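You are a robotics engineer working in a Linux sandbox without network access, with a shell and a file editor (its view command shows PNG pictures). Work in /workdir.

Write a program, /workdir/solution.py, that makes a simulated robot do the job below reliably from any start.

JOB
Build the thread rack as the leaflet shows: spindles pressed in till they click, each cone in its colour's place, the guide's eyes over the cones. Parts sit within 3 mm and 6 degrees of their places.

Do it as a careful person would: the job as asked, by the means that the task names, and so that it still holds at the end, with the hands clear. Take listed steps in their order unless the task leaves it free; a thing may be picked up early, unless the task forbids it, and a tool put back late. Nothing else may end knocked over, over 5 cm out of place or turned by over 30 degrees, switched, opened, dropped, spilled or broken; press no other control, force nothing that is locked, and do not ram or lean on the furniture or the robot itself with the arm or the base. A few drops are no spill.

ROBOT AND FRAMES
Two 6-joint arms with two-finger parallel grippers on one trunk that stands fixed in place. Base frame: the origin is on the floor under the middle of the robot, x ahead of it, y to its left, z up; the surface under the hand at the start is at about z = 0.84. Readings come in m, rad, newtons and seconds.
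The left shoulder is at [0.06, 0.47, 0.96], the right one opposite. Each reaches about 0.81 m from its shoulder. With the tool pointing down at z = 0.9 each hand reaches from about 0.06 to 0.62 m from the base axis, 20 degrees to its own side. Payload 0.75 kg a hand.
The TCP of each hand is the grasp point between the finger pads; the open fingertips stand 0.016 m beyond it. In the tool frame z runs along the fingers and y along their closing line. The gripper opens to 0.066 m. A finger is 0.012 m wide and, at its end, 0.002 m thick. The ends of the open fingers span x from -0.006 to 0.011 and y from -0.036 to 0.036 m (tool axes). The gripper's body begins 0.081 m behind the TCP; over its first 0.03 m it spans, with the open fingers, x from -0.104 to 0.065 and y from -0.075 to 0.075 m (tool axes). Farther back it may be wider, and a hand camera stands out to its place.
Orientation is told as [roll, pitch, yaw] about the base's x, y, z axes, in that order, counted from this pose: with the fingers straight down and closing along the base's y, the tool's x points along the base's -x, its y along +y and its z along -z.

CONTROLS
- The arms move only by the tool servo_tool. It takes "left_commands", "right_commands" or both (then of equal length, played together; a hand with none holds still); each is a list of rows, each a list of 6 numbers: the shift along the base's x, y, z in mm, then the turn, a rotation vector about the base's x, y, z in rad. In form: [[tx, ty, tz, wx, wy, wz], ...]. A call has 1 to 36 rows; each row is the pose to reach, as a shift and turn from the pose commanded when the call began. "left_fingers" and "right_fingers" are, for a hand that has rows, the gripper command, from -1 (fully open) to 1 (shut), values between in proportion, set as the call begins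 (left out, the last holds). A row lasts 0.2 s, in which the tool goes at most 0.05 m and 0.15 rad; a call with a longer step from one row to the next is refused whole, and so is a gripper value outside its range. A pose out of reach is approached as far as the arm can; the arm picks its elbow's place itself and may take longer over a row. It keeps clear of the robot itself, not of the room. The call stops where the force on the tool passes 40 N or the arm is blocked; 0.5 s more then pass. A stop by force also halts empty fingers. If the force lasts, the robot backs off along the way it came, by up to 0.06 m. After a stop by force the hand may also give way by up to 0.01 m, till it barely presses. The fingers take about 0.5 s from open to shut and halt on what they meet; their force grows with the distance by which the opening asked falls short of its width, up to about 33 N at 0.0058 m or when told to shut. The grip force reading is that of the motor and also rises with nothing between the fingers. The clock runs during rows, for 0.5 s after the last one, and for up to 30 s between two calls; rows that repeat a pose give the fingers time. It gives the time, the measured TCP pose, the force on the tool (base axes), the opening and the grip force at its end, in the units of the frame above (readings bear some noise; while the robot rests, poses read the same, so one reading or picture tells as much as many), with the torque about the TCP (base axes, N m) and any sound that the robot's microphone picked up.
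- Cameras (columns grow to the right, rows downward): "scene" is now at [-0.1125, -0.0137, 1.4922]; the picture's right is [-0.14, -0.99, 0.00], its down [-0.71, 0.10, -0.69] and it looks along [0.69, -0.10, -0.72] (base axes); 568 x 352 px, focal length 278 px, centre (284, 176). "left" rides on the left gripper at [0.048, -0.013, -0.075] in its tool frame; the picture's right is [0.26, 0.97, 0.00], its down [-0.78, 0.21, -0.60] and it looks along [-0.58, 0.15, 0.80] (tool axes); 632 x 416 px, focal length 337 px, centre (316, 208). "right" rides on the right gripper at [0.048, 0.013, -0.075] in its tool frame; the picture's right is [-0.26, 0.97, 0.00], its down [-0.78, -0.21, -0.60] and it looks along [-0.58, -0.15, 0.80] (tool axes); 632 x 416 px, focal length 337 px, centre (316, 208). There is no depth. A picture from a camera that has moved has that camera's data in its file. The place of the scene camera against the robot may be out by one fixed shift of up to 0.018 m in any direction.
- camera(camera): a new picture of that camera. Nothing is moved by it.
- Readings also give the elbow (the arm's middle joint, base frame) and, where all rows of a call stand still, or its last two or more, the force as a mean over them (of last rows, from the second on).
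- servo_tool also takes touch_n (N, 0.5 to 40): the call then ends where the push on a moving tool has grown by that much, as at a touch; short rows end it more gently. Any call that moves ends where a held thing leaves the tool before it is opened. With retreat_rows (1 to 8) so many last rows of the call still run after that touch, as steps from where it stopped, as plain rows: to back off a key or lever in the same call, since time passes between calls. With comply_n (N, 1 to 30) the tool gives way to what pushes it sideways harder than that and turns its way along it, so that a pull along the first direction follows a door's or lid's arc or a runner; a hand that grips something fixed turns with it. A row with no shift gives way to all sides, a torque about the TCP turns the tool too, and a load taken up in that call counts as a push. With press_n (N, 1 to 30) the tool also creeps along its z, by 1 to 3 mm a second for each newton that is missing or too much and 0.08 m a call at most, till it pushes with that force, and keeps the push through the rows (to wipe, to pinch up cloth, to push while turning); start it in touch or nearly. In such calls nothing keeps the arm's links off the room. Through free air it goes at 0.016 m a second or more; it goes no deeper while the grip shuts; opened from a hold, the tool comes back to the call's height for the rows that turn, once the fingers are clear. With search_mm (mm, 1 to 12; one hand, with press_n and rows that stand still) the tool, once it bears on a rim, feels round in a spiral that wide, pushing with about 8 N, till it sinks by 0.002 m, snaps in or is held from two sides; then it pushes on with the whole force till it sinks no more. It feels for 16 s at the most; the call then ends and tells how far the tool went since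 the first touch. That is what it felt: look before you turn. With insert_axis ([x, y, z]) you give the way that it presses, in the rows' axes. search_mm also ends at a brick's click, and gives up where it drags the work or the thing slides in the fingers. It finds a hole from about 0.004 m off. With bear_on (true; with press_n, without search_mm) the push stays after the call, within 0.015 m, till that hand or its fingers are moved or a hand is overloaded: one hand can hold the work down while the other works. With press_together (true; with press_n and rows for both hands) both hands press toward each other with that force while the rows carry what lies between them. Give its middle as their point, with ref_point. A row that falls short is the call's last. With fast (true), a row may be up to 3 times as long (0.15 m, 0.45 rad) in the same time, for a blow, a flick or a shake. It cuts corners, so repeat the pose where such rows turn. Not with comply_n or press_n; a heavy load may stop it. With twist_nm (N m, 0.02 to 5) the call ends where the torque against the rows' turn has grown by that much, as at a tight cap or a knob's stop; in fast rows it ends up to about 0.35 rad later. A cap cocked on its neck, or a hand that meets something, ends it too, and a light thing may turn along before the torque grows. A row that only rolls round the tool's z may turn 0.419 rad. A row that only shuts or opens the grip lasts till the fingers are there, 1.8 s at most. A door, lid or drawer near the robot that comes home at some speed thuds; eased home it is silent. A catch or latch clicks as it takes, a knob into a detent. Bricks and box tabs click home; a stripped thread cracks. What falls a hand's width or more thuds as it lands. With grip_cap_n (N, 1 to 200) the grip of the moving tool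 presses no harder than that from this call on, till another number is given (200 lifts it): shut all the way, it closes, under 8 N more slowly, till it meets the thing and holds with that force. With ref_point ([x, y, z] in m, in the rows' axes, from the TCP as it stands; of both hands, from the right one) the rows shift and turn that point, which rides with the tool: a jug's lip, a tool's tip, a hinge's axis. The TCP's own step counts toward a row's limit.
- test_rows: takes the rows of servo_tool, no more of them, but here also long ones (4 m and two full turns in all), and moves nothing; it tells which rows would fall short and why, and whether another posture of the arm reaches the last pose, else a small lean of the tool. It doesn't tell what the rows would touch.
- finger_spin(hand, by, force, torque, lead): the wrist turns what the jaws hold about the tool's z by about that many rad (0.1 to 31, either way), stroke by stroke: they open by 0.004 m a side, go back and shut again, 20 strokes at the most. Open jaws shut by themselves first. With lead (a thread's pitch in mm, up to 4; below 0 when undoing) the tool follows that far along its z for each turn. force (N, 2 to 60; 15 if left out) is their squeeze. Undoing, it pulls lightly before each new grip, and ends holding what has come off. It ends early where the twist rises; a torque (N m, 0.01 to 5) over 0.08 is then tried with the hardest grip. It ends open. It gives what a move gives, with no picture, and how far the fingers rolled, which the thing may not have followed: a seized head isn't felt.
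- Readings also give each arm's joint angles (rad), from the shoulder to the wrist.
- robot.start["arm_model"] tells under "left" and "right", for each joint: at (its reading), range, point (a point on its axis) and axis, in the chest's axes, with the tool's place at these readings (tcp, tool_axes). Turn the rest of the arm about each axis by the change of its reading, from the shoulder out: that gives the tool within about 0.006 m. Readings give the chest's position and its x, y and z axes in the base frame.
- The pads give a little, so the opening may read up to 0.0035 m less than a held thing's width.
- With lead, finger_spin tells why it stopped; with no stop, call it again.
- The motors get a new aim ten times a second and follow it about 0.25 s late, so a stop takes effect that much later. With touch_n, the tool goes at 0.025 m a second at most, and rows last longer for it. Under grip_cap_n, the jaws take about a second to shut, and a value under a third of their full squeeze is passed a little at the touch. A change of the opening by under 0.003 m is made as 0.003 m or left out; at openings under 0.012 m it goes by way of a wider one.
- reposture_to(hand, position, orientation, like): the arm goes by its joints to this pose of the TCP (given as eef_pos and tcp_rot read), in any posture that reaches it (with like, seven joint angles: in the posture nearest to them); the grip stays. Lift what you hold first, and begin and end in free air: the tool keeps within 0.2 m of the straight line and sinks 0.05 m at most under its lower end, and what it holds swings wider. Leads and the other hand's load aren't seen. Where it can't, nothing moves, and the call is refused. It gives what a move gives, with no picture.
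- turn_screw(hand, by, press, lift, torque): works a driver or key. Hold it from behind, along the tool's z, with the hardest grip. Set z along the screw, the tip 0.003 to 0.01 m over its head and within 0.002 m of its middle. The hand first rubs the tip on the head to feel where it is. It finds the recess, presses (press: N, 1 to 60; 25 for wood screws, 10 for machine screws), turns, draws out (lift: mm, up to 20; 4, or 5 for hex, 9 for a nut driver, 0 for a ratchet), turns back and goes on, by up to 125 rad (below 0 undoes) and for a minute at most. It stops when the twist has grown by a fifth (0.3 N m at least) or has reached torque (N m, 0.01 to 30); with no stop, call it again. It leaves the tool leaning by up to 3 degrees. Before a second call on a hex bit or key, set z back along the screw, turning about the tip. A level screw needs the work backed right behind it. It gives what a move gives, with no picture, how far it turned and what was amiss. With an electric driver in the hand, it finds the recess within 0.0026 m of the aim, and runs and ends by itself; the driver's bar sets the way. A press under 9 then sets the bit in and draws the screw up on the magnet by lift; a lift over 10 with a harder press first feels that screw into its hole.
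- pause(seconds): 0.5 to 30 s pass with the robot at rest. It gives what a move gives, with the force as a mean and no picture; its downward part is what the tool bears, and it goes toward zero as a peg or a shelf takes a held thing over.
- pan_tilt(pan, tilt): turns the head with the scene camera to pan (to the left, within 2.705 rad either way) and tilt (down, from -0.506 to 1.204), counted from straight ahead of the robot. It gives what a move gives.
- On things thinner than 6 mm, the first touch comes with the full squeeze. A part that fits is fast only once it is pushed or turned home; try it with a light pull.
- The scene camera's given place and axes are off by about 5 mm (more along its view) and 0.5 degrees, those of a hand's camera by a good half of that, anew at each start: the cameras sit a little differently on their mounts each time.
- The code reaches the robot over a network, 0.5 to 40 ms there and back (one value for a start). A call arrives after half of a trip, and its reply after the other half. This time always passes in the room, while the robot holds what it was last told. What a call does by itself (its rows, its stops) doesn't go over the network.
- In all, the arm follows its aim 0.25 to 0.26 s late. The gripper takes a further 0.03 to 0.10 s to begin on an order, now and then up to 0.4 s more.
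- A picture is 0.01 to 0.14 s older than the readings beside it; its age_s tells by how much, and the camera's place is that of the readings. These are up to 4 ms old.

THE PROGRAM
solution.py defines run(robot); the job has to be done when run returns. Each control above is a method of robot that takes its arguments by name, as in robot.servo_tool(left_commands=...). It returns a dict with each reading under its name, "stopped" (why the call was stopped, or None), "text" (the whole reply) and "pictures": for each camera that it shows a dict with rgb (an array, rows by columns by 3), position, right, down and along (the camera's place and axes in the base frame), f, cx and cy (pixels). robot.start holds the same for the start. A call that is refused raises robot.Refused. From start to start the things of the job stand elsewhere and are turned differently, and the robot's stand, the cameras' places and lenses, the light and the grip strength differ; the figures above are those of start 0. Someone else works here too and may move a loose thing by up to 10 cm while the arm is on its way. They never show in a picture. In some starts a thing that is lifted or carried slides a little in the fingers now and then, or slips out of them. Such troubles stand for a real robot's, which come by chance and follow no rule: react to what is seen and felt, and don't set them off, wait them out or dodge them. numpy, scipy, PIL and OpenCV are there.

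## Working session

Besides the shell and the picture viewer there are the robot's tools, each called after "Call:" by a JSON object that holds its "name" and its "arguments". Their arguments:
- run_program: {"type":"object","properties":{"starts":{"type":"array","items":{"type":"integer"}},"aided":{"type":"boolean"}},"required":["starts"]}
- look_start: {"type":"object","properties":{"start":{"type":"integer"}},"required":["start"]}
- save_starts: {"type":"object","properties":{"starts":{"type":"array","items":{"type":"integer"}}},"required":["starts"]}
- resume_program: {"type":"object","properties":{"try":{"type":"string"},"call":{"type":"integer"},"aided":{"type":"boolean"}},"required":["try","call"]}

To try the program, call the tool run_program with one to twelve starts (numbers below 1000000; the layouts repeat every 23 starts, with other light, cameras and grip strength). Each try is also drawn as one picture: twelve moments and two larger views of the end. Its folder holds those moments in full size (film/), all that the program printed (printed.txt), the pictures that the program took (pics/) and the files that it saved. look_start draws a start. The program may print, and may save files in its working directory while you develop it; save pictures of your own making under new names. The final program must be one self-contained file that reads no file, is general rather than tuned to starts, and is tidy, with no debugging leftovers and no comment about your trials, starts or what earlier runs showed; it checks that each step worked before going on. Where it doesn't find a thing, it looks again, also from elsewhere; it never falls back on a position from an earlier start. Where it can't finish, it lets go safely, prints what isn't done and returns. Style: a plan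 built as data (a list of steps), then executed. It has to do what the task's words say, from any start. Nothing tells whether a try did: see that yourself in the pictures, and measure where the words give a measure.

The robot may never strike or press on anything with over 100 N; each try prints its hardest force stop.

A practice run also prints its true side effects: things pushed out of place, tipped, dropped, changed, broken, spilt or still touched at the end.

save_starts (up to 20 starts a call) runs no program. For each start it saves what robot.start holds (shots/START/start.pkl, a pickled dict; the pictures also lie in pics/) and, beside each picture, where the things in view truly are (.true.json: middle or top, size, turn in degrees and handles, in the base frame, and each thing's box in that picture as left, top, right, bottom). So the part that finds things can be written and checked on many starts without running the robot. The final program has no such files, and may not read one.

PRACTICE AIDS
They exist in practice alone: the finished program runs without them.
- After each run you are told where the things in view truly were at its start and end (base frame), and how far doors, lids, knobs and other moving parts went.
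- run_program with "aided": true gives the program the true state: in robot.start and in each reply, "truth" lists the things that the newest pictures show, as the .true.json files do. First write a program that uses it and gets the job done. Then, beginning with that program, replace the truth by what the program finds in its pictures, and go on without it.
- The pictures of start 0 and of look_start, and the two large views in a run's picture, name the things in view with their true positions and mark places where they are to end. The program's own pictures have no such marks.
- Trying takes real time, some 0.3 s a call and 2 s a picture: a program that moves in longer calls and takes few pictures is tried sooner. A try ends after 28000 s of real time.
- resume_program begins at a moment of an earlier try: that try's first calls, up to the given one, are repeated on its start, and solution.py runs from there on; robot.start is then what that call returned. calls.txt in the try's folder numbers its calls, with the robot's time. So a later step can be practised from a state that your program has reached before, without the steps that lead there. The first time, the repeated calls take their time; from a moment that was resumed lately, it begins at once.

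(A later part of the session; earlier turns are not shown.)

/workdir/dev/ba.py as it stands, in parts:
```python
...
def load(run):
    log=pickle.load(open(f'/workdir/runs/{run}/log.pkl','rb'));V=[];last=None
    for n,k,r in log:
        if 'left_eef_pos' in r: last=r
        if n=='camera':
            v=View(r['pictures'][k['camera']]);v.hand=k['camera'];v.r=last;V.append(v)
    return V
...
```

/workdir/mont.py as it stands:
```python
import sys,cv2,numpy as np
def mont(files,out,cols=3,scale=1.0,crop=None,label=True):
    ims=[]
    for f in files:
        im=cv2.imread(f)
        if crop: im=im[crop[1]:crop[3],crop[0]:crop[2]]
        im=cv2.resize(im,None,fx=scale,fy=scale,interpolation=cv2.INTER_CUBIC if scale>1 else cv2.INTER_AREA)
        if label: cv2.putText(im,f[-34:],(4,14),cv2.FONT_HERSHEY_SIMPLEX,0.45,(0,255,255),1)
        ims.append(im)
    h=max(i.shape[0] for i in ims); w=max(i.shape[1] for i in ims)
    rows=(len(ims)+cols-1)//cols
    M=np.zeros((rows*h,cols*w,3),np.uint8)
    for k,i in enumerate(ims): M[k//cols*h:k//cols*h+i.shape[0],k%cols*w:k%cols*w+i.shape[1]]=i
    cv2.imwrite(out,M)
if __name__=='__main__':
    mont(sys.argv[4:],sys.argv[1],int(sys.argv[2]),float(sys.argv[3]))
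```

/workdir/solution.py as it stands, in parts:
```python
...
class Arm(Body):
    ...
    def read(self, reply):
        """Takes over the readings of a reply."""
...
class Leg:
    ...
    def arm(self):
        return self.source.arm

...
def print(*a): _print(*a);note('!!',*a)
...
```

```bash
cd /workdir && ./ov.py 027_start25 027_start35 027_start52 027_start40 | cut -c1-600
```

```text
## 027_start25
   20 surveyed +20/6
  end R55/54 watch rf.66 [the spindle has not gone home] recove R55/54 rf.29 {#83 s stops so far: 1, the hardest at 40 N | stopped in row 8 (right hand): the force on the to} [the right arm was stopped: stopped in row 8 (right hand): the force on] recove {#87 s stops so far: 1, the hardest at 40 N} {#88 s stops so far: 1, the hardest at 40 N} {#89 s stops so far: 1, the hardest at 40 N} {#90 s stops so far: 1, the hardest at 40 N} watch rf.19 [the spindle or its place has moved] recove {#96 s stops so far: 1, the hardest at 40 N} {#97 s stops so far: 1, the hardest at 40 N} watch rf.24 rf.71 [
## 027_start35
   21 surveyed +21/6
  203 spindle right +182/31 R45/36 watch rf.65 [the spindle or its place has moved] recove watch rf.64 [the spindle or its place has moved] recove watch rf.69 rf.56 rf.69 rf.70 rf.69 rf.66 rf.75 rf.65 rf.60 rf.56 rf.67 17s
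  end R45/36 watch rf.60 rf.61 [the spindle has not gone home] recove R40/36 rf.64 {#270  stops so far: 1, the hardest at 40 N | stopped in row 7 (right hand): the force on the to} [the right arm was stopped: stopped in row 7 (right hand): the force on] recove {#274  stops so far: 2, the hardest at 40 N | stopped in row 7 (right hand): the force on the to} [the right arm was stopped: stopped in row 7 (right hand): the force on] recove {#278  stops so far: 3, the hardest at 40 N | stopped in row 7 (right hand): the force on the to} [the right arm was stopped: stopped in row 7 (right hand): the 
## 027_start52
   21 surveyed +21/6
   67 spindle right +46/11 R55/54 watch rf.73 8s
  111 spindle middle +44/11 L45/72 rf.72 noWatch 17s
  161 spindle left +50/11 L45/36 rf.65 watch rf.72 17s
  211 pad right +50/11 L0/5 rf.59 watch rf.74
  350 pad middle +139/33 L30/5 rf.69 rf.62 set_do L0/5 rf.56 watch rf.78 rf.75 {#277  stopped in row 1 (right hand): the held thing left the tool; the commanded pose is now th} [the right arm was stopped: stopped in row 1 (right hand): the held thi] recove watch rf.26 rf.19 [the pad or its place has moved] recove watch rf.29 rf.16 [the pad or its place has moved] recove {#296  stopped in row 4 (right hand): the held thing left the tool; the commanded pose is now th} [the right arm was stopped: stopped in row 4 (right hand): the held thi] recove L35/5* rf.60 rf.63 set_do L45/5 rf.68 watch [the 
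  end watch rf.68 [the pad or its place has moved] recove watch rf.64 [the pad or its place has moved] recove watch rf.66 rf.76 [the pad or its place has moved] recove watch rf.68 [the pad or its place has moved] recove watch rf.58 [the pad or its place has moved] recove watch rf.66 [the pad or its place has moved] recove [the pad or its place has moved] rf.64 set_do [pad (left), holder (left), holder (middle), holder (right), red cone (] [!! calls 411 pics 104 t 721.6 real 1385]
## 027_start40
   21 surveyed +21/6
   67 spindle right +46/11 R45/36 rf.73 watch 14s
  109 spindle middle +42/11 R45/36 rf.70 watch 11s
  153 spindle left +44/11 L40/36 rf.74 watch rf.63 14s
  241 pad right +88/16 L45/5* rf.65 set_do L45/5* rf.62 watch rf.72
  326 pad middle +85/17 L45/5*?moved L45/5* rf.75 set_do R35/5 watch rf.73
  end L40/5*?moved search R35/5*?moved search R35/5*?moved search R35/5?moved search R35/5?moved search R35/5?moved search R35/5?moved search R35/5*?moved search R35/5*?moved search R35/5*?moved [the pad could not be fetched] recove R35/5*?moved search R35/5*?moved search R35/5?moved search R35/5*?moved search R35/5*?moved search R35/5*?moved search R35/5*?moved search R35/5*?moved search R35/5*?moved search R40/5?moved [the pad could not be fetched] recove R35/5?moved search R40/5?moved search R35/5*?moved search R35/5*?moved search R35/5*?moved search R40/5?moved search R40/5?moved search R4
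```

```bash
cd /workdir && sed -n '/surveyed/,$p' runs/027_start25/detail.txt | cut -c1-210 | head -90
```

```text
== call 20 t=44 surveyed
#21 look head 4.4s boa95/152 bas92/174[-2 -2 0] red83/89[-3 -2 0] yel85/99[-4 -1 0] blu91/91[-3 -2 0] pad91/51[0 -1 1] pad96/37[-1 -1 0] pad90/66[0 -1 0] hol97/40[-3 -1 0] hol94/43[-3 -1 0] hol92/37[-3 -2 0] sp
  > plan_legs #21 0.7s spindle R40/36(1.0)
  > plan_legs #21 0.7s spindle R40/36(1.1)
  > plan_legs #21 0.6s spindle R55/54(4.0)
#24 look right 1.6s pad85/54[-1 -1 0] spi77/107[-1 0 0] spi76/51[-1 -1 0] gui61/65[-2 -1 0] fin69/78 fin96/78 
#26 look right 1.6s pad81/52[0 -1 0] spi69/105[-1 0 0] gui38/27[-2 -1 0] fin68/78 fin97/78 
      step r z 897.6 miss [-3.1  0.9 -1. ] F [-5.9 -6.2  0.6] w 32.1
      step r z 893.1 miss [-2.5  0.9 -2.1] F [-6.2 -6.5  0.6] w 32.1
      step r z 888.6 miss [-1.6  0.8 -0.9] F [-8.5 -8.5  0.8] w 32.1
      step r z 888.6 miss [-1.4 -0.  -1.3] F [ 7.4  7.  -0.3] w 32.1
      step r z 888.6 miss [-1.5  0.2 -0.7] F [8.  6.7 0.2] w 32.1
  > grasp #32 22.0s True spindle w 8.7 F 25
      step r z 898.3 miss [ 0.6  0.9 -1.8] F [ 0.6  1.1 -5.2] w 8.7
      step r z 908.1 miss [ 1.4  1.1 -0.6] F [ 0.1 -0.5 -5.1] w 8.7
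#36 look right 2.7s pad85/97[0 -1 0] pad72/37[0 0 0] spi67/108[-1 0 0] fin48/75 fin93/55 
  > plan_legs #36 0.1s spindle R40/36(0.5)
  > watch #40 8.9s left
#41 look right 2.0s boa99/12 bas95/134[-1 -1 0] hol97/115[-2 -1 0] hol98/20[-2 -1 0] spi59/107[-2 -1 1] fin58/75 fin97/55 
  > refit_held #41 1.9s 0.66
#42 look left 3.1s boa97/12 bas88/352[-1 -1 0] yel85/82[-3 -1 0] hol97/22[-2 -2 0] spi82/29[-2 -1 1] spi76/104[0 -1 0] gui72/208[-1 -1 0] fin92/78 fin95/75 
      step r z 921.2 miss [-0.5 -0.3 -0.5] F [0.7 1.  1.2] w 8.7
      step r z 917.7 miss [-0.4 -0.4 -0.6] F [2.  1.1 1.8] w 8.7
      step r z 914.2 miss [ 0.   0.  -0.6] F [1.8 0.9 2.3] w 8.7
#46 look left 1.6s bas89/314[-1 -1 0] yel95/34[-3 0 0] hol87/13[-2 -2 0] spi92/25[-2 -1 2] spi82/104[0 -1 0] gui67/192[-1 -1 0] fin91/78 fin95/75 
      step r z 912.4 miss [-0.1  0.3 -0.6] F [1.3 1.4 1.5] w 8.7
      step r z 910.5 miss [-0.1  0.1  0.5] F [0.9 1.7 2.2] w 8.7
      step r z 908.6 miss [0.7 0.6 1. ] F [-0.2 -0.3  0.8] w 8.7
      step r z 908.6 miss [-0.  -0.  -0.9] F [-4.9 -4.7 -1.4] w 8.7
      step r z 906.0 miss [-0.7 -0.8 -0.3] F [0.3 1.1 3.1] w 8.7
      step r z 903.3 miss [-0.8 -0.7 -2.8] F [-0.1  0.9  4.4] w 8.7
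      step r z 900.7 miss [-0.   0.4  2.1] F [0.7 1.6 1.3] w 8.7
      step r z 898.1 miss [-0.1  0.1  1.5] F [0.4 1.8 2.8] w 8.7
#55 look right 1.8s bas94/133[-1 -1 0] hol97/47[-2 -1 0] spi65/101[-2 -1 2] fin55/75 fin97/55 
#56 look left 3.1s boa98/16 bas88/269[-1 -1 0] yel93/25[-3 -1 0] hol81/32[-2 0 0] spi73/103[0 -1 0] gui65/145[-1 -1 0] fin92/78 fin93/75 
  > enter #56 62.6s rel [-0.1  0.5  5.6] tilt [ 0.3  0.5 -0. ] sd [0.6 0.3 0.9]
      step r z 891.8 miss [-0.8 -0.1 -1.8] F [1.9 2.4 5.1] w 8.7
  > push #58 4.2s 8 [-0.3 -0.1  2.6] F [-4.2 -5.7  3.6] 
  > push #59 4.2s 11 [-0.2 -0.1  2.5] F [ 0.5 -0.3  6.5] 
  > push #60 3.7s 14 [0.  0.1 2.3] F [ 2.6  1.6 10.5] 
   #61 servo_tool {} heard: snap
  > push #61 3.6s 17 [ 0.2 -0.   1.3] F [-0.9 -2.7 10.9] snap
  > push #62 4.8s 4 [-0.1  0.1  1.5] F [2.  0.8 1.2] snap
#65 look left 9.3s boa99/17 bas91/328[-1 -2 0] hol97/29[-2 -1 0] hol98/18[-2 -2 0] spi94/32[-2 -2 0] spi77/102[0 -1 0] gui59/224[-1 -1 0] fin85/78 fin93/75 
#66 look right 19.4s boa28/13 bas35/291[-1 -2 0] hol53/141[-2 -1 0] spi63/104[-1 -2 -3] gui28/57[-1 -1 0] fin71/78 fin96/78 LOST: base spindle guide
!! spindle, right: the spindle has not gone home
  > recover #68 10.0s 
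#69 look head 1.7s boa94/75 bas93/75[-1 -2 0] pad89/24[1 -1 1] pad97/38[0 -1 0] pad91/66[1 0 0] hol97/39[-2 -1 0] hol93/43[-2 -1 0] spi87/26[0 -1 0] spi75/20[0 -1 0] gui86/145[-1 -1 0] mas75/22[1 -1 0] 
  > plan_legs #69 0.4s spindle R40/36(1.1)
  > plan_legs #69 0.6s spindle R40/36(2.0)
  > plan_legs #69 0.9s spindle R55/54(5.4)
#71 look right 7.8s bas87/334[-1 -2 0] hol94/41[-2 -2 0] spi54/106[-2 -2 -3] gui38/112[-1 -1 0] fin62/78 fin94/78 LOST: guide
#73 look right 7.7s bas78/259[-1 -2 0] hol94/41[-2 -2 0] spi58/109[-2 -2 -2] gui8/46[-1 -1 0] fin72/78 fin97/78 LOST: guide
      step r z 897.8 miss [ 0.3 -1.1 -0.3] F [-6.2 -5.2  0.9] w 31.6
      step r z 893.4 miss [-0.2 -0.3 -0. ] F [-6.9 -4.4  0.8] w 31.6
      step r z 889.0 miss [ 0.7 -0.9 -0.2] F [-5.8 -4.3  1.9] w 31.6
  > grasp #77 43.5s True spindle w 8.7 F 25
      step r z 896.5 miss [2.2 0.1 6.9] F [  5.5   3.4 -10.8] w 8.7
#80 look right 6.4s bas20/254[3 -3 -9] hol96/56[-2 -2 0] spi28/102[-2 -2 -2] fin55/76 fin90/54 LOST: base guide
  > refit_held #80 0.5s 0.29
   #83 servo_tool {} stops so far: 1, the hardest at 40 N | stopped in row 8 (right hand): the force on the tool passed its limit at 40 N (the readings are from after the stop); the commanded pose is now the me
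!! spindle, right: the right arm was stopped: stopped in row 8 (right hand): the force on the tool passed its limit at 40 N (the readings are from after the stop); the commanded pose is now the measured one
  > recover #85 8.8s 
#86 look head 2.9s boa91/138 bas47/141 red88/12[-2 -2 0] yel82/102[-3 -1 0] blu89/50[-3 -2 0] pad91/52[1 -1 1] pad96/37[0 -1 0] pad90/66[1 0 0] hol93/19[-2 -1 0] hol94/43[-2 -1 0] spi87/28[0 -1 0] spi87/26[0 -1
  > plan_legs #86 0.1s spindle R40/36(0.5)
   #87 servo_tool {} stops so far: 1, the hardest at 40 N
   #88 servo_tool {'left_fingers': -1.0} stops so far: 1, the hardest at 40 N
   #89 servo_tool {'left_fingers': -1.0} stops so far: 1, the hardest at 40 N
   #90 servo_tool {'left_fingers': -1.0} stops so far: 1, the hardest at 40 N
  > watch #90 60.7s left
#91 look right 3.7s boa16/13 bas14/106[1 10 -13] hol96/110[-2 -1 0] hol94/33[-2 -1 0] spi18/104[0 -5 1] fin60/75 fin76/54 LOST: base
  > refit_held #91 0.3s 0.19
#92 look left 13.3s boa65/64 bas18/114[1 10 -13] red85/143[-2 -2 0] yel87/164[-3 -1 0] blu87/162[-3 -2 0] hol96/106[-2 -1 0] hol97/93[-2 -1 0] spi46/29[-1 -5 -1] spi83/82[0 -1 0] gui82/317[-1 -1 0] fin90/78 fin
!! spindle, right: the spindle or its place has moved
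  > recover #94 14.9s 
#95 look head 3.9s boa95/79 bas79/100[14 -9 -12] pad90/51[1 -1 1] pad95/38[0 -1 0] pad93/30[1 0 0] hol97/39[-2 -1 0] hol94/43[-2 -1 0] hol97/31[-2 -1 0] spi91/28[0 -1 0] spi88/27[0 -1 0] gui82/91[-1 -1 0] mas79
  > plan_legs #95 0.0s spindle R40/36(0.5)
   #96 servo_tool {} stops so far: 1, the hardest at 40 N
   #97 servo_tool {'left_fingers': -1.0} stops so far: 1, the hardest at 40 N
  > watch #97 10.6s left
#98 look right 3.1s bas10/91[3 -5 -14] hol97/47[-2 -1 0] hol97/47[-2 -1 0] spi23/104[-1 -5 0] fin56/75 fin74/54 LOST: base
  > refit_held #98 0.3s 0.24
#99 look left 12.9s boa84/42 bas34/114[3 -4 -14] red86/166[-2 -2 0] yel99/17[-3 -1 0] blu85/180[-3 -2 0] hol97/60[-2 -1 0] hol97/59[-2 -1 0] spi36/32[-1 -4 0] gui81/299[-1 -1 0] fin91/78 fin85/75 fin58/13 LOST:
  > refit_held #99 0.9s 0.71
!! spindle, right: the spindle or its place has moved
  > recover #101 12.4s 
#102 look head 3.3s boa92/69 bas74/95[3 -3 -12] pad91/51[1 -1 1] pad96/38[0 -1 0] hol97/40[-2 -1 0] hol94/43[-2 -1 0] hol97/40[-2 -1 0] spi86/28[0 -1 0] spi88/27[0 -1 0] mas83/91[1 -1 0] 
  > plan_legs #102 0.1s spindle R19/36(0.6)
   #103 servo_tool {} stops so far: 1, the hardest at 40 N
   #104 servo_tool {} stops so far: 1, the hardest at 40 N | stopped in row 10 (right hand): the held thing left the tool; the commanded pose is now the measured one
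```

```bash
cd /workdir && python3 mont.py /tmp/m.png 2 0.62 runs/027_start25/o0055.jpg runs/027_start25/o0066.jpg runs/027_start25/o0065.jpg runs/027_start25/o0071.jpg
```

```text
(no output)
```

View /tmp/m.png

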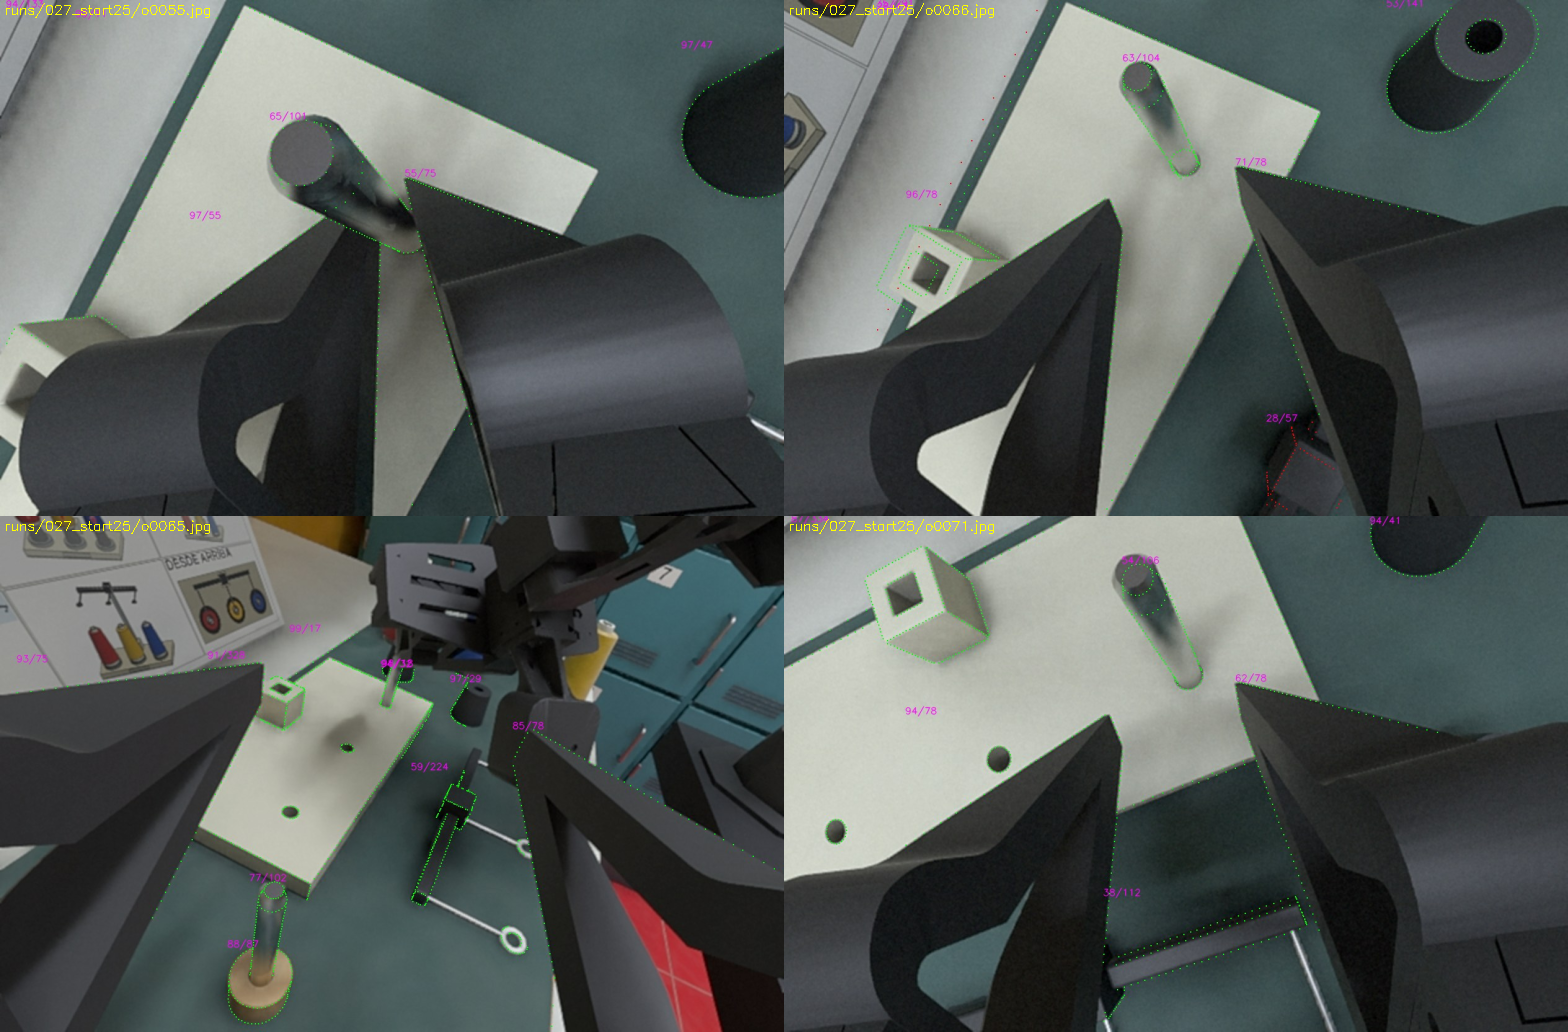

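```bash
cd /workdir && mkdir -p bak/src027 && cp src/*.py bak/src027/ && sed -n '/surveyed/,$p' runs/027_start35/detail.txt | grep -v "step \|plan_legs" | cut -c1-190 | head -75
```

```text
== call 21 t=53 surveyed
#22 look head 3.9s boa93/163 bas68/216[3 -8 1] red85/89[1 -4 0] yel88/104[2 -2 0] blu88/99[0 -1 1] pad93/44[5 -2 -1] pad93/59[5 -1 -1] pad93/65[5 -2 -1] hol96/47[2 -3 0] hol96/46[2 -3 0] hol
#26 look right 1.8s boa81/20 pad68/63[6 -2 -1] spi74/96[5 -2 0] gui79/37[3 -2 0] fin78/78 fin95/78 
#28 look right 1.1s spi69/107[5 -2 -1] gui70/35[3 -2 0] fin80/78 fin93/78 
  > grasp #36 34.4s True spindle w 8.6 F 34
#40 look right 2.1s boa91/13 spi74/106[5 -2 0] spi76/24[5 -2 -1] gui80/72[3 -2 0] fin56/75 fin81/60 
  > watch #47 29.8s left
#48 look right 1.7s bas28/71[3 -7 1] hol95/130[2 -2 0] hol95/130[2 -2 0] hol92/75[2 -4 0] spi64/107[3 -4 1] fin60/75 fin95/60 LOST: base
  > refit_held #48 0.5s 0.65
#49 look left 3.7s boa97/56 bas66/137[3 -7 0] yel86/165[1 -1 0] blu85/59[0 0 1] hol96/89[2 -2 0] hol96/89[2 -2 0] hol79/31[2 -3 0] spi75/24[3 -3 1] gui88/338[3 -1 0] fin95/75 fin91/71 
#53 look left 1.6s boa99/57 bas64/119[3 -7 0] yel86/160[1 -1 0] blu81/57[-1 -1 1] hol97/89[2 -2 0] hol97/89[2 -2 0] spi92/23[3 -3 1] gui88/345[3 -1 0] fin95/75 fin93/71 
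#62 look right 2.5s bas32/68[3 -7 0] hol97/83[2 -2 0] hol97/83[2 -2 0] hol94/49[2 -3 0] spi68/109[2 -3 1] fin58/75 fin96/60 LOST: base
!! spindle, right: the spindle or its place has moved
  > recover #65 6.8s 
#66 look head 1.6s boa95/70 bas68/119[3 -7 0] yel88/32[1 -1 0] hol94/47[2 -2 0] hol94/47[2 -2 0] hol96/16[2 -3 0] spi80/27[4 -2 -1] gui93/143[3 -1 0] mas85/90[6 -2 -1] 
  > watch #68 2.0s left
#69 look right 3.9s bas29/69[3 -7 0] hol97/106[2 -2 0] hol97/106[2 -2 0] hol94/62[2 -3 0] spi63/107[3 -3 1] fin59/75 fin95/60 LOST: base
  > refit_held #69 0.6s 0.64
#70 look left 6.2s boa99/57 bas73/127[3 -7 0] yel85/148[1 -1 0] blu84/59[-1 -1 1] hol96/90[2 -2 0] hol96/90[2 -2 0] hol84/16[2 -3 0] spi84/24[3 -3 1] gui89/345[3 -2 0] fin96/75 fin86/71 
#74 look left 1.5s boa99/56 bas70/109[3 -7 0] yel85/144[1 -1 0] blu82/62[-1 -1 1] hol96/86[2 -2 0] hol96/86[2 -2 0] spi91/19[3 -4 0] gui89/337[3 -2 0] fin97/75 fin80/71 
#85 look right 3.5s bas31/67[3 -7 0] hol98/79[2 -2 0] hol98/79[2 -2 0] hol93/51[2 -4 0] spi69/107[3 -3 0] fin59/74 fin96/59 LOST: base
!! spindle, right: the spindle or its place has moved
  > recover #88 6.0s 
#89 look head 2.2s boa94/70 bas68/119[3 -7 0] yel91/33[1 -1 0] hol95/47[2 -2 0] hol95/47[2 -2 0] hol97/13[2 -4 0] spi78/27[4 -3 -1] gui91/144[3 -2 0] mas86/91[6 -3 -1] 
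  > watch #93 3.7s left
#94 look right 3.5s bas92/78[3 -4 0] spi60/108[2 -4 1] gui60/274[3 -2 0] fin55/75 fin95/60 
  > refit_held #94 0.7s 0.69
#95 look left 4.9s boa99/55 bas95/193[3 -3 0] red85/56[1 -3 0] yel86/165[1 -1 0] blu85/113[-1 -1 1] hol95/69[2 -2 0] hol95/69[2 -2 0] hol72/34[2 -3 0] spi56/94[2 -3 1] gui88/316[3 -2 0] fin9
  > refit_held #95 0.7s 0.56
#99 look left 2.0s boa98/39 bas96/188[3 -3 0] red85/41[1 -3 0] yel84/162[1 -1 0] blu86/115[-1 -1 1] hol96/74[2 -2 0] hol96/74[2 -2 0] hol86/23[2 -4 0] spi55/96[2 -3 1] gui87/313[3 -2 0] fin9
  > refit_held #99 0.4s 0.69
#111 look right 1.5s bas79/91[3 -3 0] spi41/104[2 -4 -2] gui65/274[3 -2 0] fin58/75 fin96/61 
  > refit_held #111 0.3s 0.70
#114 look left 2.0s boa99/38 bas96/195[3 -3 0] red83/26[1 -3 0] yel85/163[1 -1 0] blu87/111[-1 -1 1] hol95/67[2 -2 0] hol95/67[2 -2 0] hol84/19[2 -4 0] spi61/97[2 -3 1] gui88/301[3 -2 0] fin
  > refit_held #114 1.3s 0.69
#128 look right 1.9s bas89/90[3 -3 0] spi73/104[2 -3 1] gui65/275[3 -2 0] fin56/74 fin96/62 
#131 look left 2.8s boa99/36 bas96/205[3 -3 0] red86/31[1 -3 0] yel84/150[1 -1 0] blu86/113[-1 -1 1] hol93/65[2 -2 0] hol93/65[2 -2 0] hol78/22[2 -4 0] spi53/99[2 -3 1] gui87/309[3 -2 0] fin
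  > refit_held #131 1.3s 0.66
#145 look right 1.3s boa99/14 bas87/103[3 -3 0] spi28/99[2 -3 -1] gui69/294[3 -2 0] fin57/73 fin94/62 
  > refit_held #145 0.3s 0.75
#148 look left 2.6s boa99/32 bas97/205[3 -3 0] red80/19[1 -3 0] yel86/145[1 -1 0] blu88/112[-1 -1 1] hol94/67[2 -2 0] hol94/67[2 -2 0] hol74/19[2 -4 0] spi55/96[3 -3 2] gui88/309[3 -2 0] fin
  > refit_held #148 0.4s 0.65
#162 look right 1.1s bas83/120[3 -3 0] spi75/92[3 -3 0] gui70/299[3 -2 0] fin59/74 fin95/63 
#165 look left 2.6s boa99/34 bas97/214[3 -3 0] red84/28[1 -3 0] yel84/141[1 -1 0] blu86/117[-1 -1 1] hol93/63[2 -3 0] hol93/63[2 -3 0] hol76/21[2 -4 0] spi53/100[3 -3 0] gui87/311[3 -2 0] fi
  > refit_held #165 1.3s 0.60
#178 look right 2.0s boa98/26 bas86/123[3 -3 0] spi76/87[3 -2 0] gui72/296[3 -2 0] fin60/75 fin96/63 
#181 look left 2.9s boa99/30 bas96/207[3 -3 0] yel84/143[1 -1 0] blu86/114[-1 -1 1] hol94/66[2 -3 0] hol94/66[2 -3 0] hol68/18[2 -4 0] spi56/99[3 -4 1] gui88/309[3 -2 0] fin92/75 fin94/71 fi
  > refit_held #181 0.9s 0.56
#192 look right 18.4s bas91/59[3 -3 0] spi67/73[3 -3 0] gui55/234[3 -2 0] fin63/72 fin96/64 
#193 look left 23.2s boa99/30 bas96/205[3 -3 0] yel84/141[1 -1 0] blu86/115[-1 -1 1] hol89/63[2 -3 0] hol89/63[2 -3 0] spi50/82[3 -3 1] gui89/313[3 -2 0] fin92/75 fin94/71 fin90/20 fin29/35 
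  > refit_held #193 0.3s 0.67
  > enter #193 268.9s rel [-0.6 -2.2  5. ] tilt [-1.   2.3 -0. ] sd [1.  1.2 0.6]
  > push #195 3.4s 8 [-0.6 -1.   0.1] F [-3.4  0.6  5.5] 
  > push #196 3.8s 11 [-0.5 -1.1 -0.1] F [ 0.3 -0.3  6.9] 
  > push #197 3.3s 14 [-0.6 -1.1 -0.2] F [-2.5  0.5 10.1] 
   #198 servo_tool {} heard: snap
  > push #198 4.0s 17 [-0.3 -1.5 -1.4] F [-4.   0.1 12.2] snap
  > push #199 3.4s 4 [-0.4 -1.4 -1.3] F [-1.9  0.   2.1] snap
#202 look left 2.4s boa97/51 bas97/219[3 -3 0] red91/40[1 -4 0] yel85/140[1 -1 0] blu88/114[-1 -1 1] hol96/68[2 -3 0] hol96/68[2 -3 0] hol82/68[2 -4 0] spi82/89[2 -3 -1] gui89/313[3 -2 0] fi
#203 look right 1.7s boa66/25 bas75/131[3 -3 0] hol41/25[2 -3 0] hol41/25[2 -3 0] spi84/80[2 -3 -1] gui68/298[3 -2 0] fin92/78 fin83/78 
== call 203 t=259 spindle right [-0.1  0.1 -1. ]
#204 look head 1.9s boa92/107 bas90/161[3 -3 0] yel88/103[1 -1 0] blu88/94[-1 -1 1] hol96/47[2 -3 0] hol96/47[2 -3 0] hol96/20[2 -4 0] spi94/30[2 -3 -1] spi79/27[5 -3 0] gui91/106[3 -2 0] ma
#211 look right 1.4s boa49/18 bas93/37[3 -3 0] spi72/93[5 -3 0] fin85/78 fin96/78 
#213 look right 1.1s bas91/38[3 -3 0] spi74/108[5 -3 0] fin92/78 fin96/78 
  > grasp #219 35.1s True spindle w 8.6 F 32
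#223 look right 2.1s boa74/22 bas94/79[3 -3 0] spi69/109[5 -2 0] mas86/13[6 -3 0] fin41/75 fin89/60 
  > watch #226 9.5s left
#227 look right 1.6s bas88/223[3 -3 0] spi66/19[3 -3 -1] spi59/109[3 -3 0] fin63/75 fin94/60 
  > refit_held #227 0.5s 0.60
#228 look left 7.3s boa85/70 bas91/128[3 -3 0] red87/174[1 -4 0] yel86/93[1 -1 0] blu91/16[-1 -1 1] hol91/37[2 -3 0] hol91/38[2 -3 0] hol88/46[2 -4 0] spi85/20[3 -3 0] spi81/63[5 -3 0] gui81
#232 look left 4.1s boa95/70 bas93/101[3 -3 0] red88/171[1 -4 0] yel91/93[1 -1 0] blu92/15[-1 -1 1] hol93/34[2 -3 0] hol93/34[2 -3 0] hol85/54[2 -4 0] spi86/20[3 -3 1] spi75/62[5 -3 0] gui81
#240 look right 1.6s bas82/201[3 -3 0] spi60/98[3 -2 1] gui64/17[4 -2 0] fin57/75 fin94/60 
  > refit_held #240 0.6s 0.61
#241 look left 4.8s boa93/70 bas95/79[3 -3 0] red92/89[1 -3 0] yel89/95[1 -1 0] blu93/15[-1 -1 1] hol95/35[2 -2 0] hol95/35[2 -2 0] hol86/47[2 -4 0] spi81/62[5 -3 0] gui82/218[4 -2 0] fin97/
  > enter #241 56.2s rel [0.3 0.4 6.4] tilt [0.2 0.  0. ] sd [0.8 0.6 0.8]
```

```bash
cd /workdir && sed -n '/> enter #241/,$p' runs/027_start35/detail.txt | grep -v "plan_legs" | cut -c1-190 | head -24; echo; sed -n '/== call 21 /q;p' runs/027_start35/detail.txt | cut -c1-260
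```

```text
  > enter #241 56.2s rel [0.3 0.4 6.4] tilt [0.2 0.  0. ] sd [0.8 0.6 0.8]
      step r z 890.3 miss [-0.1  0.1 -1.6] F [1.  1.8 3.9] w 8.6
  > push #243 3.2s 8 [ 0.2 -0.1  2.5] F [-0.3  1.1  5.8] 
  > push #244 3.2s 11 [0.3 0.1 2.4] F [2.1 2.9 8.3] 
  > push #245 3.3s 14 [0.4 0.1 2.3] F [ 4.3  2.3 11.2] 
  > push #246 3.6s 17 [ 0.3 -0.   2.3] F [-1.3 -2.7 12.1] 
   #247 servo_tool {} heard: snap
  > push #247 3.3s 20 [ 0.6 -0.   1.2] F [ 1.7 -0.2 15. ] snap
  > push #248 3.2s 4 [0.4 0.1 1.3] F [-2.8 -3.8 -0.4] snap
#251 look left 1.5s boa90/70 bas96/101[3 -3 0] red90/168[1 -3 0] yel89/97[1 -1 0] blu89/16[-1 -1 1] hol94/38[2 -2 0] hol94/38[2 -2 0] hol84/55[2 -4 0] spi96/18[3 -3 0] spi82/65[5 -3 0] gui79
#252 look right 17.6s bas37/289[3 -3 0] spi51/103[2 -2 -1] gui65/152[4 -3 0] fin80/78 fin95/78 LOST: base spindle spindle
!! spindle, middle: the spindle has not gone home
  > recover #254 7.0s 
#255 look head 1.7s boa93/71 bas84/34[3 -3 0] pad95/46[6 -2 -1] gui88/118[4 -3 -1] mas84/90[6 -3 0] 
#259 look right 20.2s boa98/14 bas81/261[3 -3 0] spi42/106[2 -2 0] gui45/137[4 -3 0] fin90/78 fin95/78 
#261 look right 11.3s bas79/235[3 -3 0] spi42/105[2 -2 -1] gui71/127[4 -2 0] fin90/78 fin95/78 
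      step r z 899.9 miss [ 1.2 -1.6  0.3] F [0.  0.9 2.1] w 31.6
      step r z 896.7 miss [ 0.3 -1.1 -0.6] F [-0.4  0.4  2.7] w 31.6
      step r z 893.6 miss [ 0.3 -1.  -0.6] F [-0.2  0.5  2.6] w 31.6
      step r z 890.4 miss [ 0.6 -0.8  0.4] F [-2.3 -1.8  2.9] w 31.6
  > grasp #266 54.5s True spindle w 8.4 F 33
      step r z 897.9 miss [2.3 0.2 8.4] F [  1.6  -0.1 -12.3] w 8.4
#269 look right 17.9s bas13/180[8 -1 -5] spi64/75[3 -3 0] gui31/54[5 -2 0] fin57/74 fin93/63 LOST: base spindle guide
  > refit_held #269 1.1s 0.64

#10 look left 5.9s boa80/71 pad89/101[4 -3 -2] pad90/57[2 -2 -3] spi79/83[3 -3 0] spi81/71[3 -3 0] spi53/12[3 -4 0] gui76/52[2 -3 0] mas91/145[4 -4 0] fin96/75 fin85/71 LOST: base blue cone pad
#12 look left 2.0s boa92/38 pad91/121[4 -4 -1] pad91/130[3 -4 -1] pad91/48[3 -4 -2] fin93/75 fin88/71 LOST: base blue cone
#14 look left 9.7s boa97/36 bas52/370[3 -10  0] yel91/35[1 -3 0] hol99/30[2 -4 0] hol99/30[2 -4 0] spi81/82[4 -3 0] spi81/57[4 -3 0] gui79/266[3 -3 0] fin90/75 fin89/71 LOST: blue cone
#17 look right 5.7s boa79/75 bas61/58[5 -8 0] red91/243[4 -2 0] yel98/20[4 -2 0] blu77/207[4 -1 1] hol89/133[5 -2 0] hol89/133[5 -2 0] hol99/36[5 -3 0] gui80/105[5 -2 0] fin95/69 fin98/77 
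#19 look right 1.3s boa99/47 yel88/296[3 -2 0] blu86/173[2 -1 1] fin87/69 fin97/77 
#21 look right 7.1s boa84/37 bas53/406[3 -8 1] red71/85[1 -3 0] hol95/135[2 -3 0] hol95/136[2 -3 0] hol78/143[2 -4 0] gui78/275[3 -2 0] fin98/69 fin94/77 
```

```bash
cd /workdir && sed -n '/== call 211/,$p' runs/027_start52/detail.txt | grep -v "plan_legs" | cut -c1-200 | sed -n '22,100p' | grep -v "step l"
```

```text
  > set_down #236 23.8s 
#240 look right 1.2s boa85/17 pad84/139[0 -1 0] fin86/73 fin90/77 
#242 look right 1.3s pad68/131[0 -1 0] fin86/73 fin98/77 
      step r z 873.8 miss [-3.5  3.1 -0.3] F [ -7.1 -13.9   0.2] w 66.1
      step r z 869.2 miss [-3.4  2.8  0.2] F [ -7.  -12.8   0.1] w 66.1
      step r z 864.7 miss [-3.5  2.5  0.1] F [ -7.3 -14.2  -0.5] w 66.1
      step r z 864.7 miss [-0.3  0.1 -2. ] F [-5.8 -9.2 -0.5] w 66.1
      step r z 864.7 miss [-0.2 -0.6 -2.3] F [-0.3 -1.   0.3] w 66.1
      step r z 864.7 miss [-0.2 -0.7 -2.4] F [ 2.5  2.3 -0.8] w 66.1
  > grasp #249 22.1s True pad w 52.6 F 32
      step r z 869.7 miss [-0.6 -0.6 -2.1] F [-0.5  0.4 -3.3] w 52.6
      step r z 874.7 miss [-0.6 -0.5 -1. ] F [ 0.8 -0.3 -3.6] w 52.6
#253 look right 1.2s boa91/20 pad56/92[0 -1 -1] fin84/70 fin96/69 
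  > refit_held #253 0.7s 0.56
  > watch #260 16.2s left
#261 look right 11.1s boa98/30 bas97/194[0 -2 0] pad98/13[0 -1 0] pad51/90[0 -1 -1] spi86/23[0 -2 0] spi74/14[0 -2 0] gui46/234[0 -2 0] fin94/70 fin96/70 
  > refit_held #261 0.5s 0.78
#262 look left 9.3s boa97/41 bas89/356[-1 -1 0] red85/37[0 -2 0] yel82/138[0 0 1] blu90/74[0 -1 1] pad93/69[0 -1 0] pad71/74[0 -1 -1] hol98/60[0 -1 0] hol86/23[0 -1 0] hol98/60[0 -1 0] spi81/41[-1 -1 
      step r z 977.5 miss [ 0.3 -1.2  0.2] F [0.7 1.3 2.3] w 50.9
      step r z 973.6 miss [ 0.4 -0.4  0.8] F [0.2 0.8 2.1] w 50.9
      step r z 969.7 miss [-0.6  0.   0.3] F [0.7 0.7 2.2] w 50.9
#266 look left 2.7s boa97/36 bas87/352[-1 -1 0] yel76/72[0 0 1] blu94/51[0 -1 1] pad92/66[0 -1 1] pad85/64[0 -1 0] hol98/56[0 -1 0] hol98/56[0 -1 0] spi85/28[-1 -1 0] spi87/73[-1 -1 0] spi87/96[-1 -1 
      step r z 967.8 miss [-0.9  0.1 -0.8] F [1.2 0.8 2.1] w 50.9
      step r z 965.8 miss [-0.5 -0.4  0.4] F [0.5 1.8 1.8] w 50.9
      step r z 963.7 miss [ 0.9 -0.   1.9] F [1.9 2.6 2.5] w 50.9
      step r z 961.1 miss [ 0.7 -0.4 -0.8] F [1.1 1.1 2.8] w 50.9
      step r z 958.5 miss [ 0.8 -0.7 -0.8] F [1.  1.7 2.9] w 50.9
      step r z 955.9 miss [-0.4  0.4 -0. ] F [0.7 1.1 2.7] w 50.9
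      step r z 953.2 miss [-0.3  0.3 -0.7] F [1.1 0.8 2.7] w 50.9
#274 look right 19.1s boa98/19 bas94/216[-1 -1 0] pad96/19[0 -1 1] pad64/88[1 -1 -1] spi71/47[-1 -1 0] spi75/45[-1 -1 0] spi81/44[0 -1 0] gui49/237[0 -1 0] fin93/70 fin96/69 
  > refit_held #274 1.2s 0.75
#275 look left 23.4s boa97/18 bas89/341[-1 -1 0] red82/32[0 -2 0] yel72/28[0 0 1] pad92/60[0 -1 1] pad74/70[1 0 0] hol98/56[0 -1 0] hol77/27[0 -1 0] hol98/56[0 -1 0] spi95/48[-1 -1 0] spi88/96[0 -1 0]
  > enter #275 117.2s rel [ 0.6 -0.1 66. ] tilt [ 0.6 -0.9 -0. ] sd [0.2 0.2 0.3]
      step r z 946.6 miss [-0.1  0.2  0. ] F [0.6 0.2 3. ] w 50.8
   #277 servo_tool {} stopped in row 1 (right hand): the held thing left the tool; the commanded pose is now the measured one
!! pad, middle: the right arm was stopped: stopped in row 1 (right hand): the held thing left the tool; the commanded pose is now the measured one
  > recover #280 11.0s 
#281 look head 4.7s boa91/98 bas76/81[13 -2 -10] yel72/24[0 0 1] blu91/31[0 -1 1] pad56/27[7  0 -14] pad90/22[0 -1 0] hol92/40[0 -1 0] hol92/40[0 -1 0] spi86/19[14 -1 -13] gui83/137[0 -1 0] mas70/19[0
  > watch #283 27.3s left
#284 look right 3.9s boa99/16 bas23/218[18 -1 -10] pad15/66[13  0 -14] pad25/53 spi30/109[9  0 -14] spi30/24[13  0 -13] spi18/101[16 -1 -13] gui64/35[0 -1 0] fin47/76 fin90/77 LOST: base pad spindle s
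  > refit_held #284 0.3s 0.26
#285 look left 15.7s boa54/31 bas25/428[16 -2 -10] red94/53[0 -1 0] blu90/25[0 -1 1] pad21/43[13  0 -15] pad19/89[10 -2 59] hol96/16[-1 -1 0] hol90/99[0 -1 0] hol96/16[-1 -1 0] spi37/60[8  1 -14] spi2
  > refit_held #285 0.3s 0.19
!! pad, middle: the pad or its place has moved
  > recover #287 18.3s 
#288 look head 1.4s boa91/113 bas64/75[18 -2 -8] blu87/17[0 -1 1] pad67/35[14  0 -11] pad93/36[-1 0 0] hol93/40[0 -1 0] hol93/40[-1 -1 0] spi41/15[10 -1 -11] spi96/15[18 -1 -10] gui87/133[-1 -1 0] mas
  > watch #290 4.8s left
#291 look right 3.1s boa98/15 bas18/212[15 -4 -8] pad14/68[12 -2 -12] pad28/53 spi23/109[8 -3 -11] spi29/30[11 -2 -10] spi12/105[15 -2 -10] gui70/34[-1 -1 0] fin47/76 fin89/77 LOST: base pad spindle s
  > refit_held #291 0.3s 0.29
#292 look left 13.5s boa67/33 bas22/432[15 -4 -8] red94/55[0 -1 0] blu89/27[-1 -1 1] pad21/48[12 -2 -12] pad15/90 hol94/24[-1 -1 0] hol87/102[0 -1 0] hol94/24[-1 -1 0] spi33/68[8 -2 -12] spi23/37[11 -
  > refit_held #292 0.2s 0.16
!! pad, middle: the pad or its place has moved
  > recover #294 15.8s 
#295 look head 1.2s boa92/122 bas73/76[5 -2 -7] blu88/18[-1 -1 1] pad74/33[-1 0 -9] pad93/36[-1 0 0] hol90/40[-1 -1 0] hol90/40[-1 -1 0] spi59/13[-4 0 -9] spi84/15[8 -1 -8] gui89/133[-1 -1 0] mas78/85
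   #296 servo_tool {} stopped in row 4 (right hand): the held thing left the tool; the commanded pose is now the measured one
!! pad, middle: the right arm was stopped: stopped in row 4 (right hand): the held thing left the tool; the commanded pose is now the measured one
  > recover #298 1.0s 
#299 look head 1.0s boa92/125 bas64/90[10 -2 0] blu88/24[-1 -1 1] pad69/46[4 -2 0] pad94/36[-1 0 0] hol93/40[-1 -1 0] hol93/40[-1 -1 0] spi81/12[5 -1 0] spi69/25[16 -2 2] gui85/137[-1 -1 0] mas78/83[0
#302 look left 1.5s pad74/138[-1 0 0] fin98/77 fin94/74 LOST: pad
#304 look left 1.3s pad71/134[-1 0 0] fin98/77 fin91/74 LOST: pad
  > grasp #312 25.6s True pad w 52.6 F 33
#316 look left 1.9s pad60/119[0 -1 -2] fin98/70 fin90/72 LOST: pad
  > refit_held #316 0.2s 0.60
#319 look left 1.4s boa9/27 pad62/118[0 0 -2] fin93/71 fin90/73 LOST: pad
  > refit_held #319 0.4s 0.63
#326 look left 1.0s boa81/34 pad63/138[-1 0 0] fin91/77 fin91/74 LOST: pad
```

```bash
cd /workdir && df -h . | tail -1; du -sh runs; ls runs/027_start25; cat dev/lib.py; nproc; free -g | head -2; sed -n '/== call 326/,$p' runs/027_start40/detail.txt | grep -v "plan_legs" | cut -c1-200 | head -12
```

```text
/dev/vda        252G  3.9G   78G   5% /
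2.4G	runs
calls.txt
detail.txt
film
film.png
log.pkl
o0010.jpg
o0012.jpg
o0014.jpg
o0016.jpg
o0018.jpg
o0020.jpg
o0021.jpg
o0024.jpg
o0026.jpg
o0036.jpg
o0041.jpg
o0042.jpg
o0046.jpg
o0055.jpg
o0056.jpg
o0065.jpg
o0066.jpg
o0069.jpg
o0071.jpg
o0073.jpg
o0080.jpg
o0086.jpg
o0091.jpg
o0092.jpg
o0095.jpg
o0098.jpg
o0099.jpg
o0102.jpg
o0107.jpg
o0112.jpg
o0114.jpg
o0122.jpg
pics
printed.txt
solution.py
states.pkl
import glob,pickle,sys,json,time,os
for _f in sorted(glob.glob('/workdir/src/*.py')): exec(compile(open(_f).read(),_f,'exec'))
np.set_printoptions(precision=2,suppress=True,linewidth=180)
def sheet(ims,out,cols=3,sc=.5):
    ims=[cv2.resize(i,None,fx=sc,fy=sc,interpolation=cv2.INTER_AREA) for i in ims]
    h=max(i.shape[0] for i in ims); w=max(i.shape[1] for i in ims);rows=(len(ims)+cols-1)//cols
    M=np.zeros((rows*h,cols*w,3),np.uint8)
    for k,i in enumerate(ims): M[k//cols*h:k//cols*h+i.shape[0],k%cols*w:k%cols*w+i.shape[1]]=i
    cv2.imwrite(out,M)
exec(open('/workdir/dev/dbg.py').read())
2
               total        used        free      shared  buff/cache   available
Mem:               3           0           3           0           0           3
== call 326 t=569 pad middle [ 0.3  0.3 -0.2]
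#327 look head 5.6s boa94/128 bas95/51[-2 -4 0] blu91/43[-4 -3 0] pad57/31 hol89/43[-3 -3 0] spi94/25[-1 -4 0] gui87/82[-1 -3 0] mas81/67[2 -4 0] 
#330 look left 1.9s boa96/22 bas90/87[-2 -4 0] red96/40[-4 -5 0] pad74/33[-2 -4 1] pad23/135 pad88/44[-1 -5 0] hol97/15[-3 -5 0] spi94/22[-2 -4 0] spi46/23[-2 -4 0] spi70/71[-1 -4 0] mas95/31[2 -4 0] 
  > grasp #331 10.5s False pad w 65.8 F 0
#334 look head 1.6s boa94/166 bas91/153 red82/82[-4 -5 0] yel85/94[-6 -3 1] blu86/90[-4 -3 0] pad93/42[-2 -4 1] pad82/29 pad95/41[-1 -5 0] hol89/39[-3 -3 0] hol91/39[-3 -5 0] hol91/32[-3 -5 0] spi93/2
  > search #334 8.5s 
#337 look right 1.4s boa71/14 pad19/117 hol92/39[-3 -5 0] fin96/73 fin99/78 LOST: pad
  > grasp #338 6.9s False pad w 65.8 F 0
#340 look head 1.3s boa94/166 bas91/154 red82/82[-4 -5 0] yel84/94[-6 -3 1] blu86/90[-5 -3 0] pad94/41[-2 -4 1] pad80/29 pad95/39[-1 -5 0] hol89/38[-3 -3 0] hol91/39[-3 -5 0] hol91/31[-3 -5 0] spi93/2
  > search #340 4.0s 
#342 look right 1.1s boa76/15 pad14/115 hol89/42[-3 -5 0] fin95/73 fin99/78 LOST: pad
  > grasp #343 6.0s False pad w 65.8 F 0
```

```bash
cd /workdir && cat > dev/replay.py <<'EOF'
#!/usr/bin/env python3
"""replay.py RUNDIR [maxcall]: runs the run's own solution.py against its log; saves the state before each look to looks.pkl"""
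import sys,pickle,cv2,numpy as np,os
d=sys.argv[1];last=int(sys.argv[2]) if len(sys.argv)>2 else 10**9
log=pickle.load(open(d+'/log.pkl','rb'))
G={'__name__':'sol'};exec(compile(open(d+'/solution.py').read(),'sol','exec'),G)
class End(BaseException): pass
class Rob:
    class Refused(Exception): pass
    def __init__(s): s.i=0;s.start=s.dec(log[0][2])
    def dec(s,r):
        r=dict(r);r['pictures']={c:{**p,'rgb':cv2.imdecode(p['rgb'],1)} for c,p in r['pictures'].items()};return r
    def __getattr__(s,n):
        def f(**k):
            s.i+=1
            if s.i>=len(log) or s.i>last or log[s.i][0]!=n: print('end at',s.i,'of',len(log));raise End
            return s.dec(log[s.i][2])
        return f
LOOKS={}
_l=G['_look']
def look(self,arm=None):
    st=G['dump_state'](self);st['c']=st['c'].astype(np.float32);n=len(self.robot.log)
    LOOKS[n]=(arm and arm.name,st);return _l(self,arm)
G['_look']=look;G['SAVE']=False;os.makedirs('/tmp/rp',exist_ok=True);G['OUT']='/tmp/rp';G['overlay']=lambda *a:np.zeros((2,2,3),np.uint8)
try: G['run'](Rob())
except End: pass
pickle.dump(LOOKS,open(d+'/looks.pkl','wb'));print(d,len(LOOKS),'looks')
EOF
export OMP_NUM_THREADS=1 OPENBLAS_NUM_THREADS=1; (time python3 dev/replay.py runs/027_start25 70) 2>&1 | tail -6; python3 mont.py /tmp/m.png 2 0.62 runs/027_start40/o0327.jpg runs/027_start40/o0330.jpg runs/027_start40/o0334.jpg runs/027_start40/o0337.jpg
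```

```text
calls 71 pics 19 t 129.8 real 26
runs/027_start25 19 looks

real	0m26.898s
user	0m26.578s
sys	0m0.272s
```

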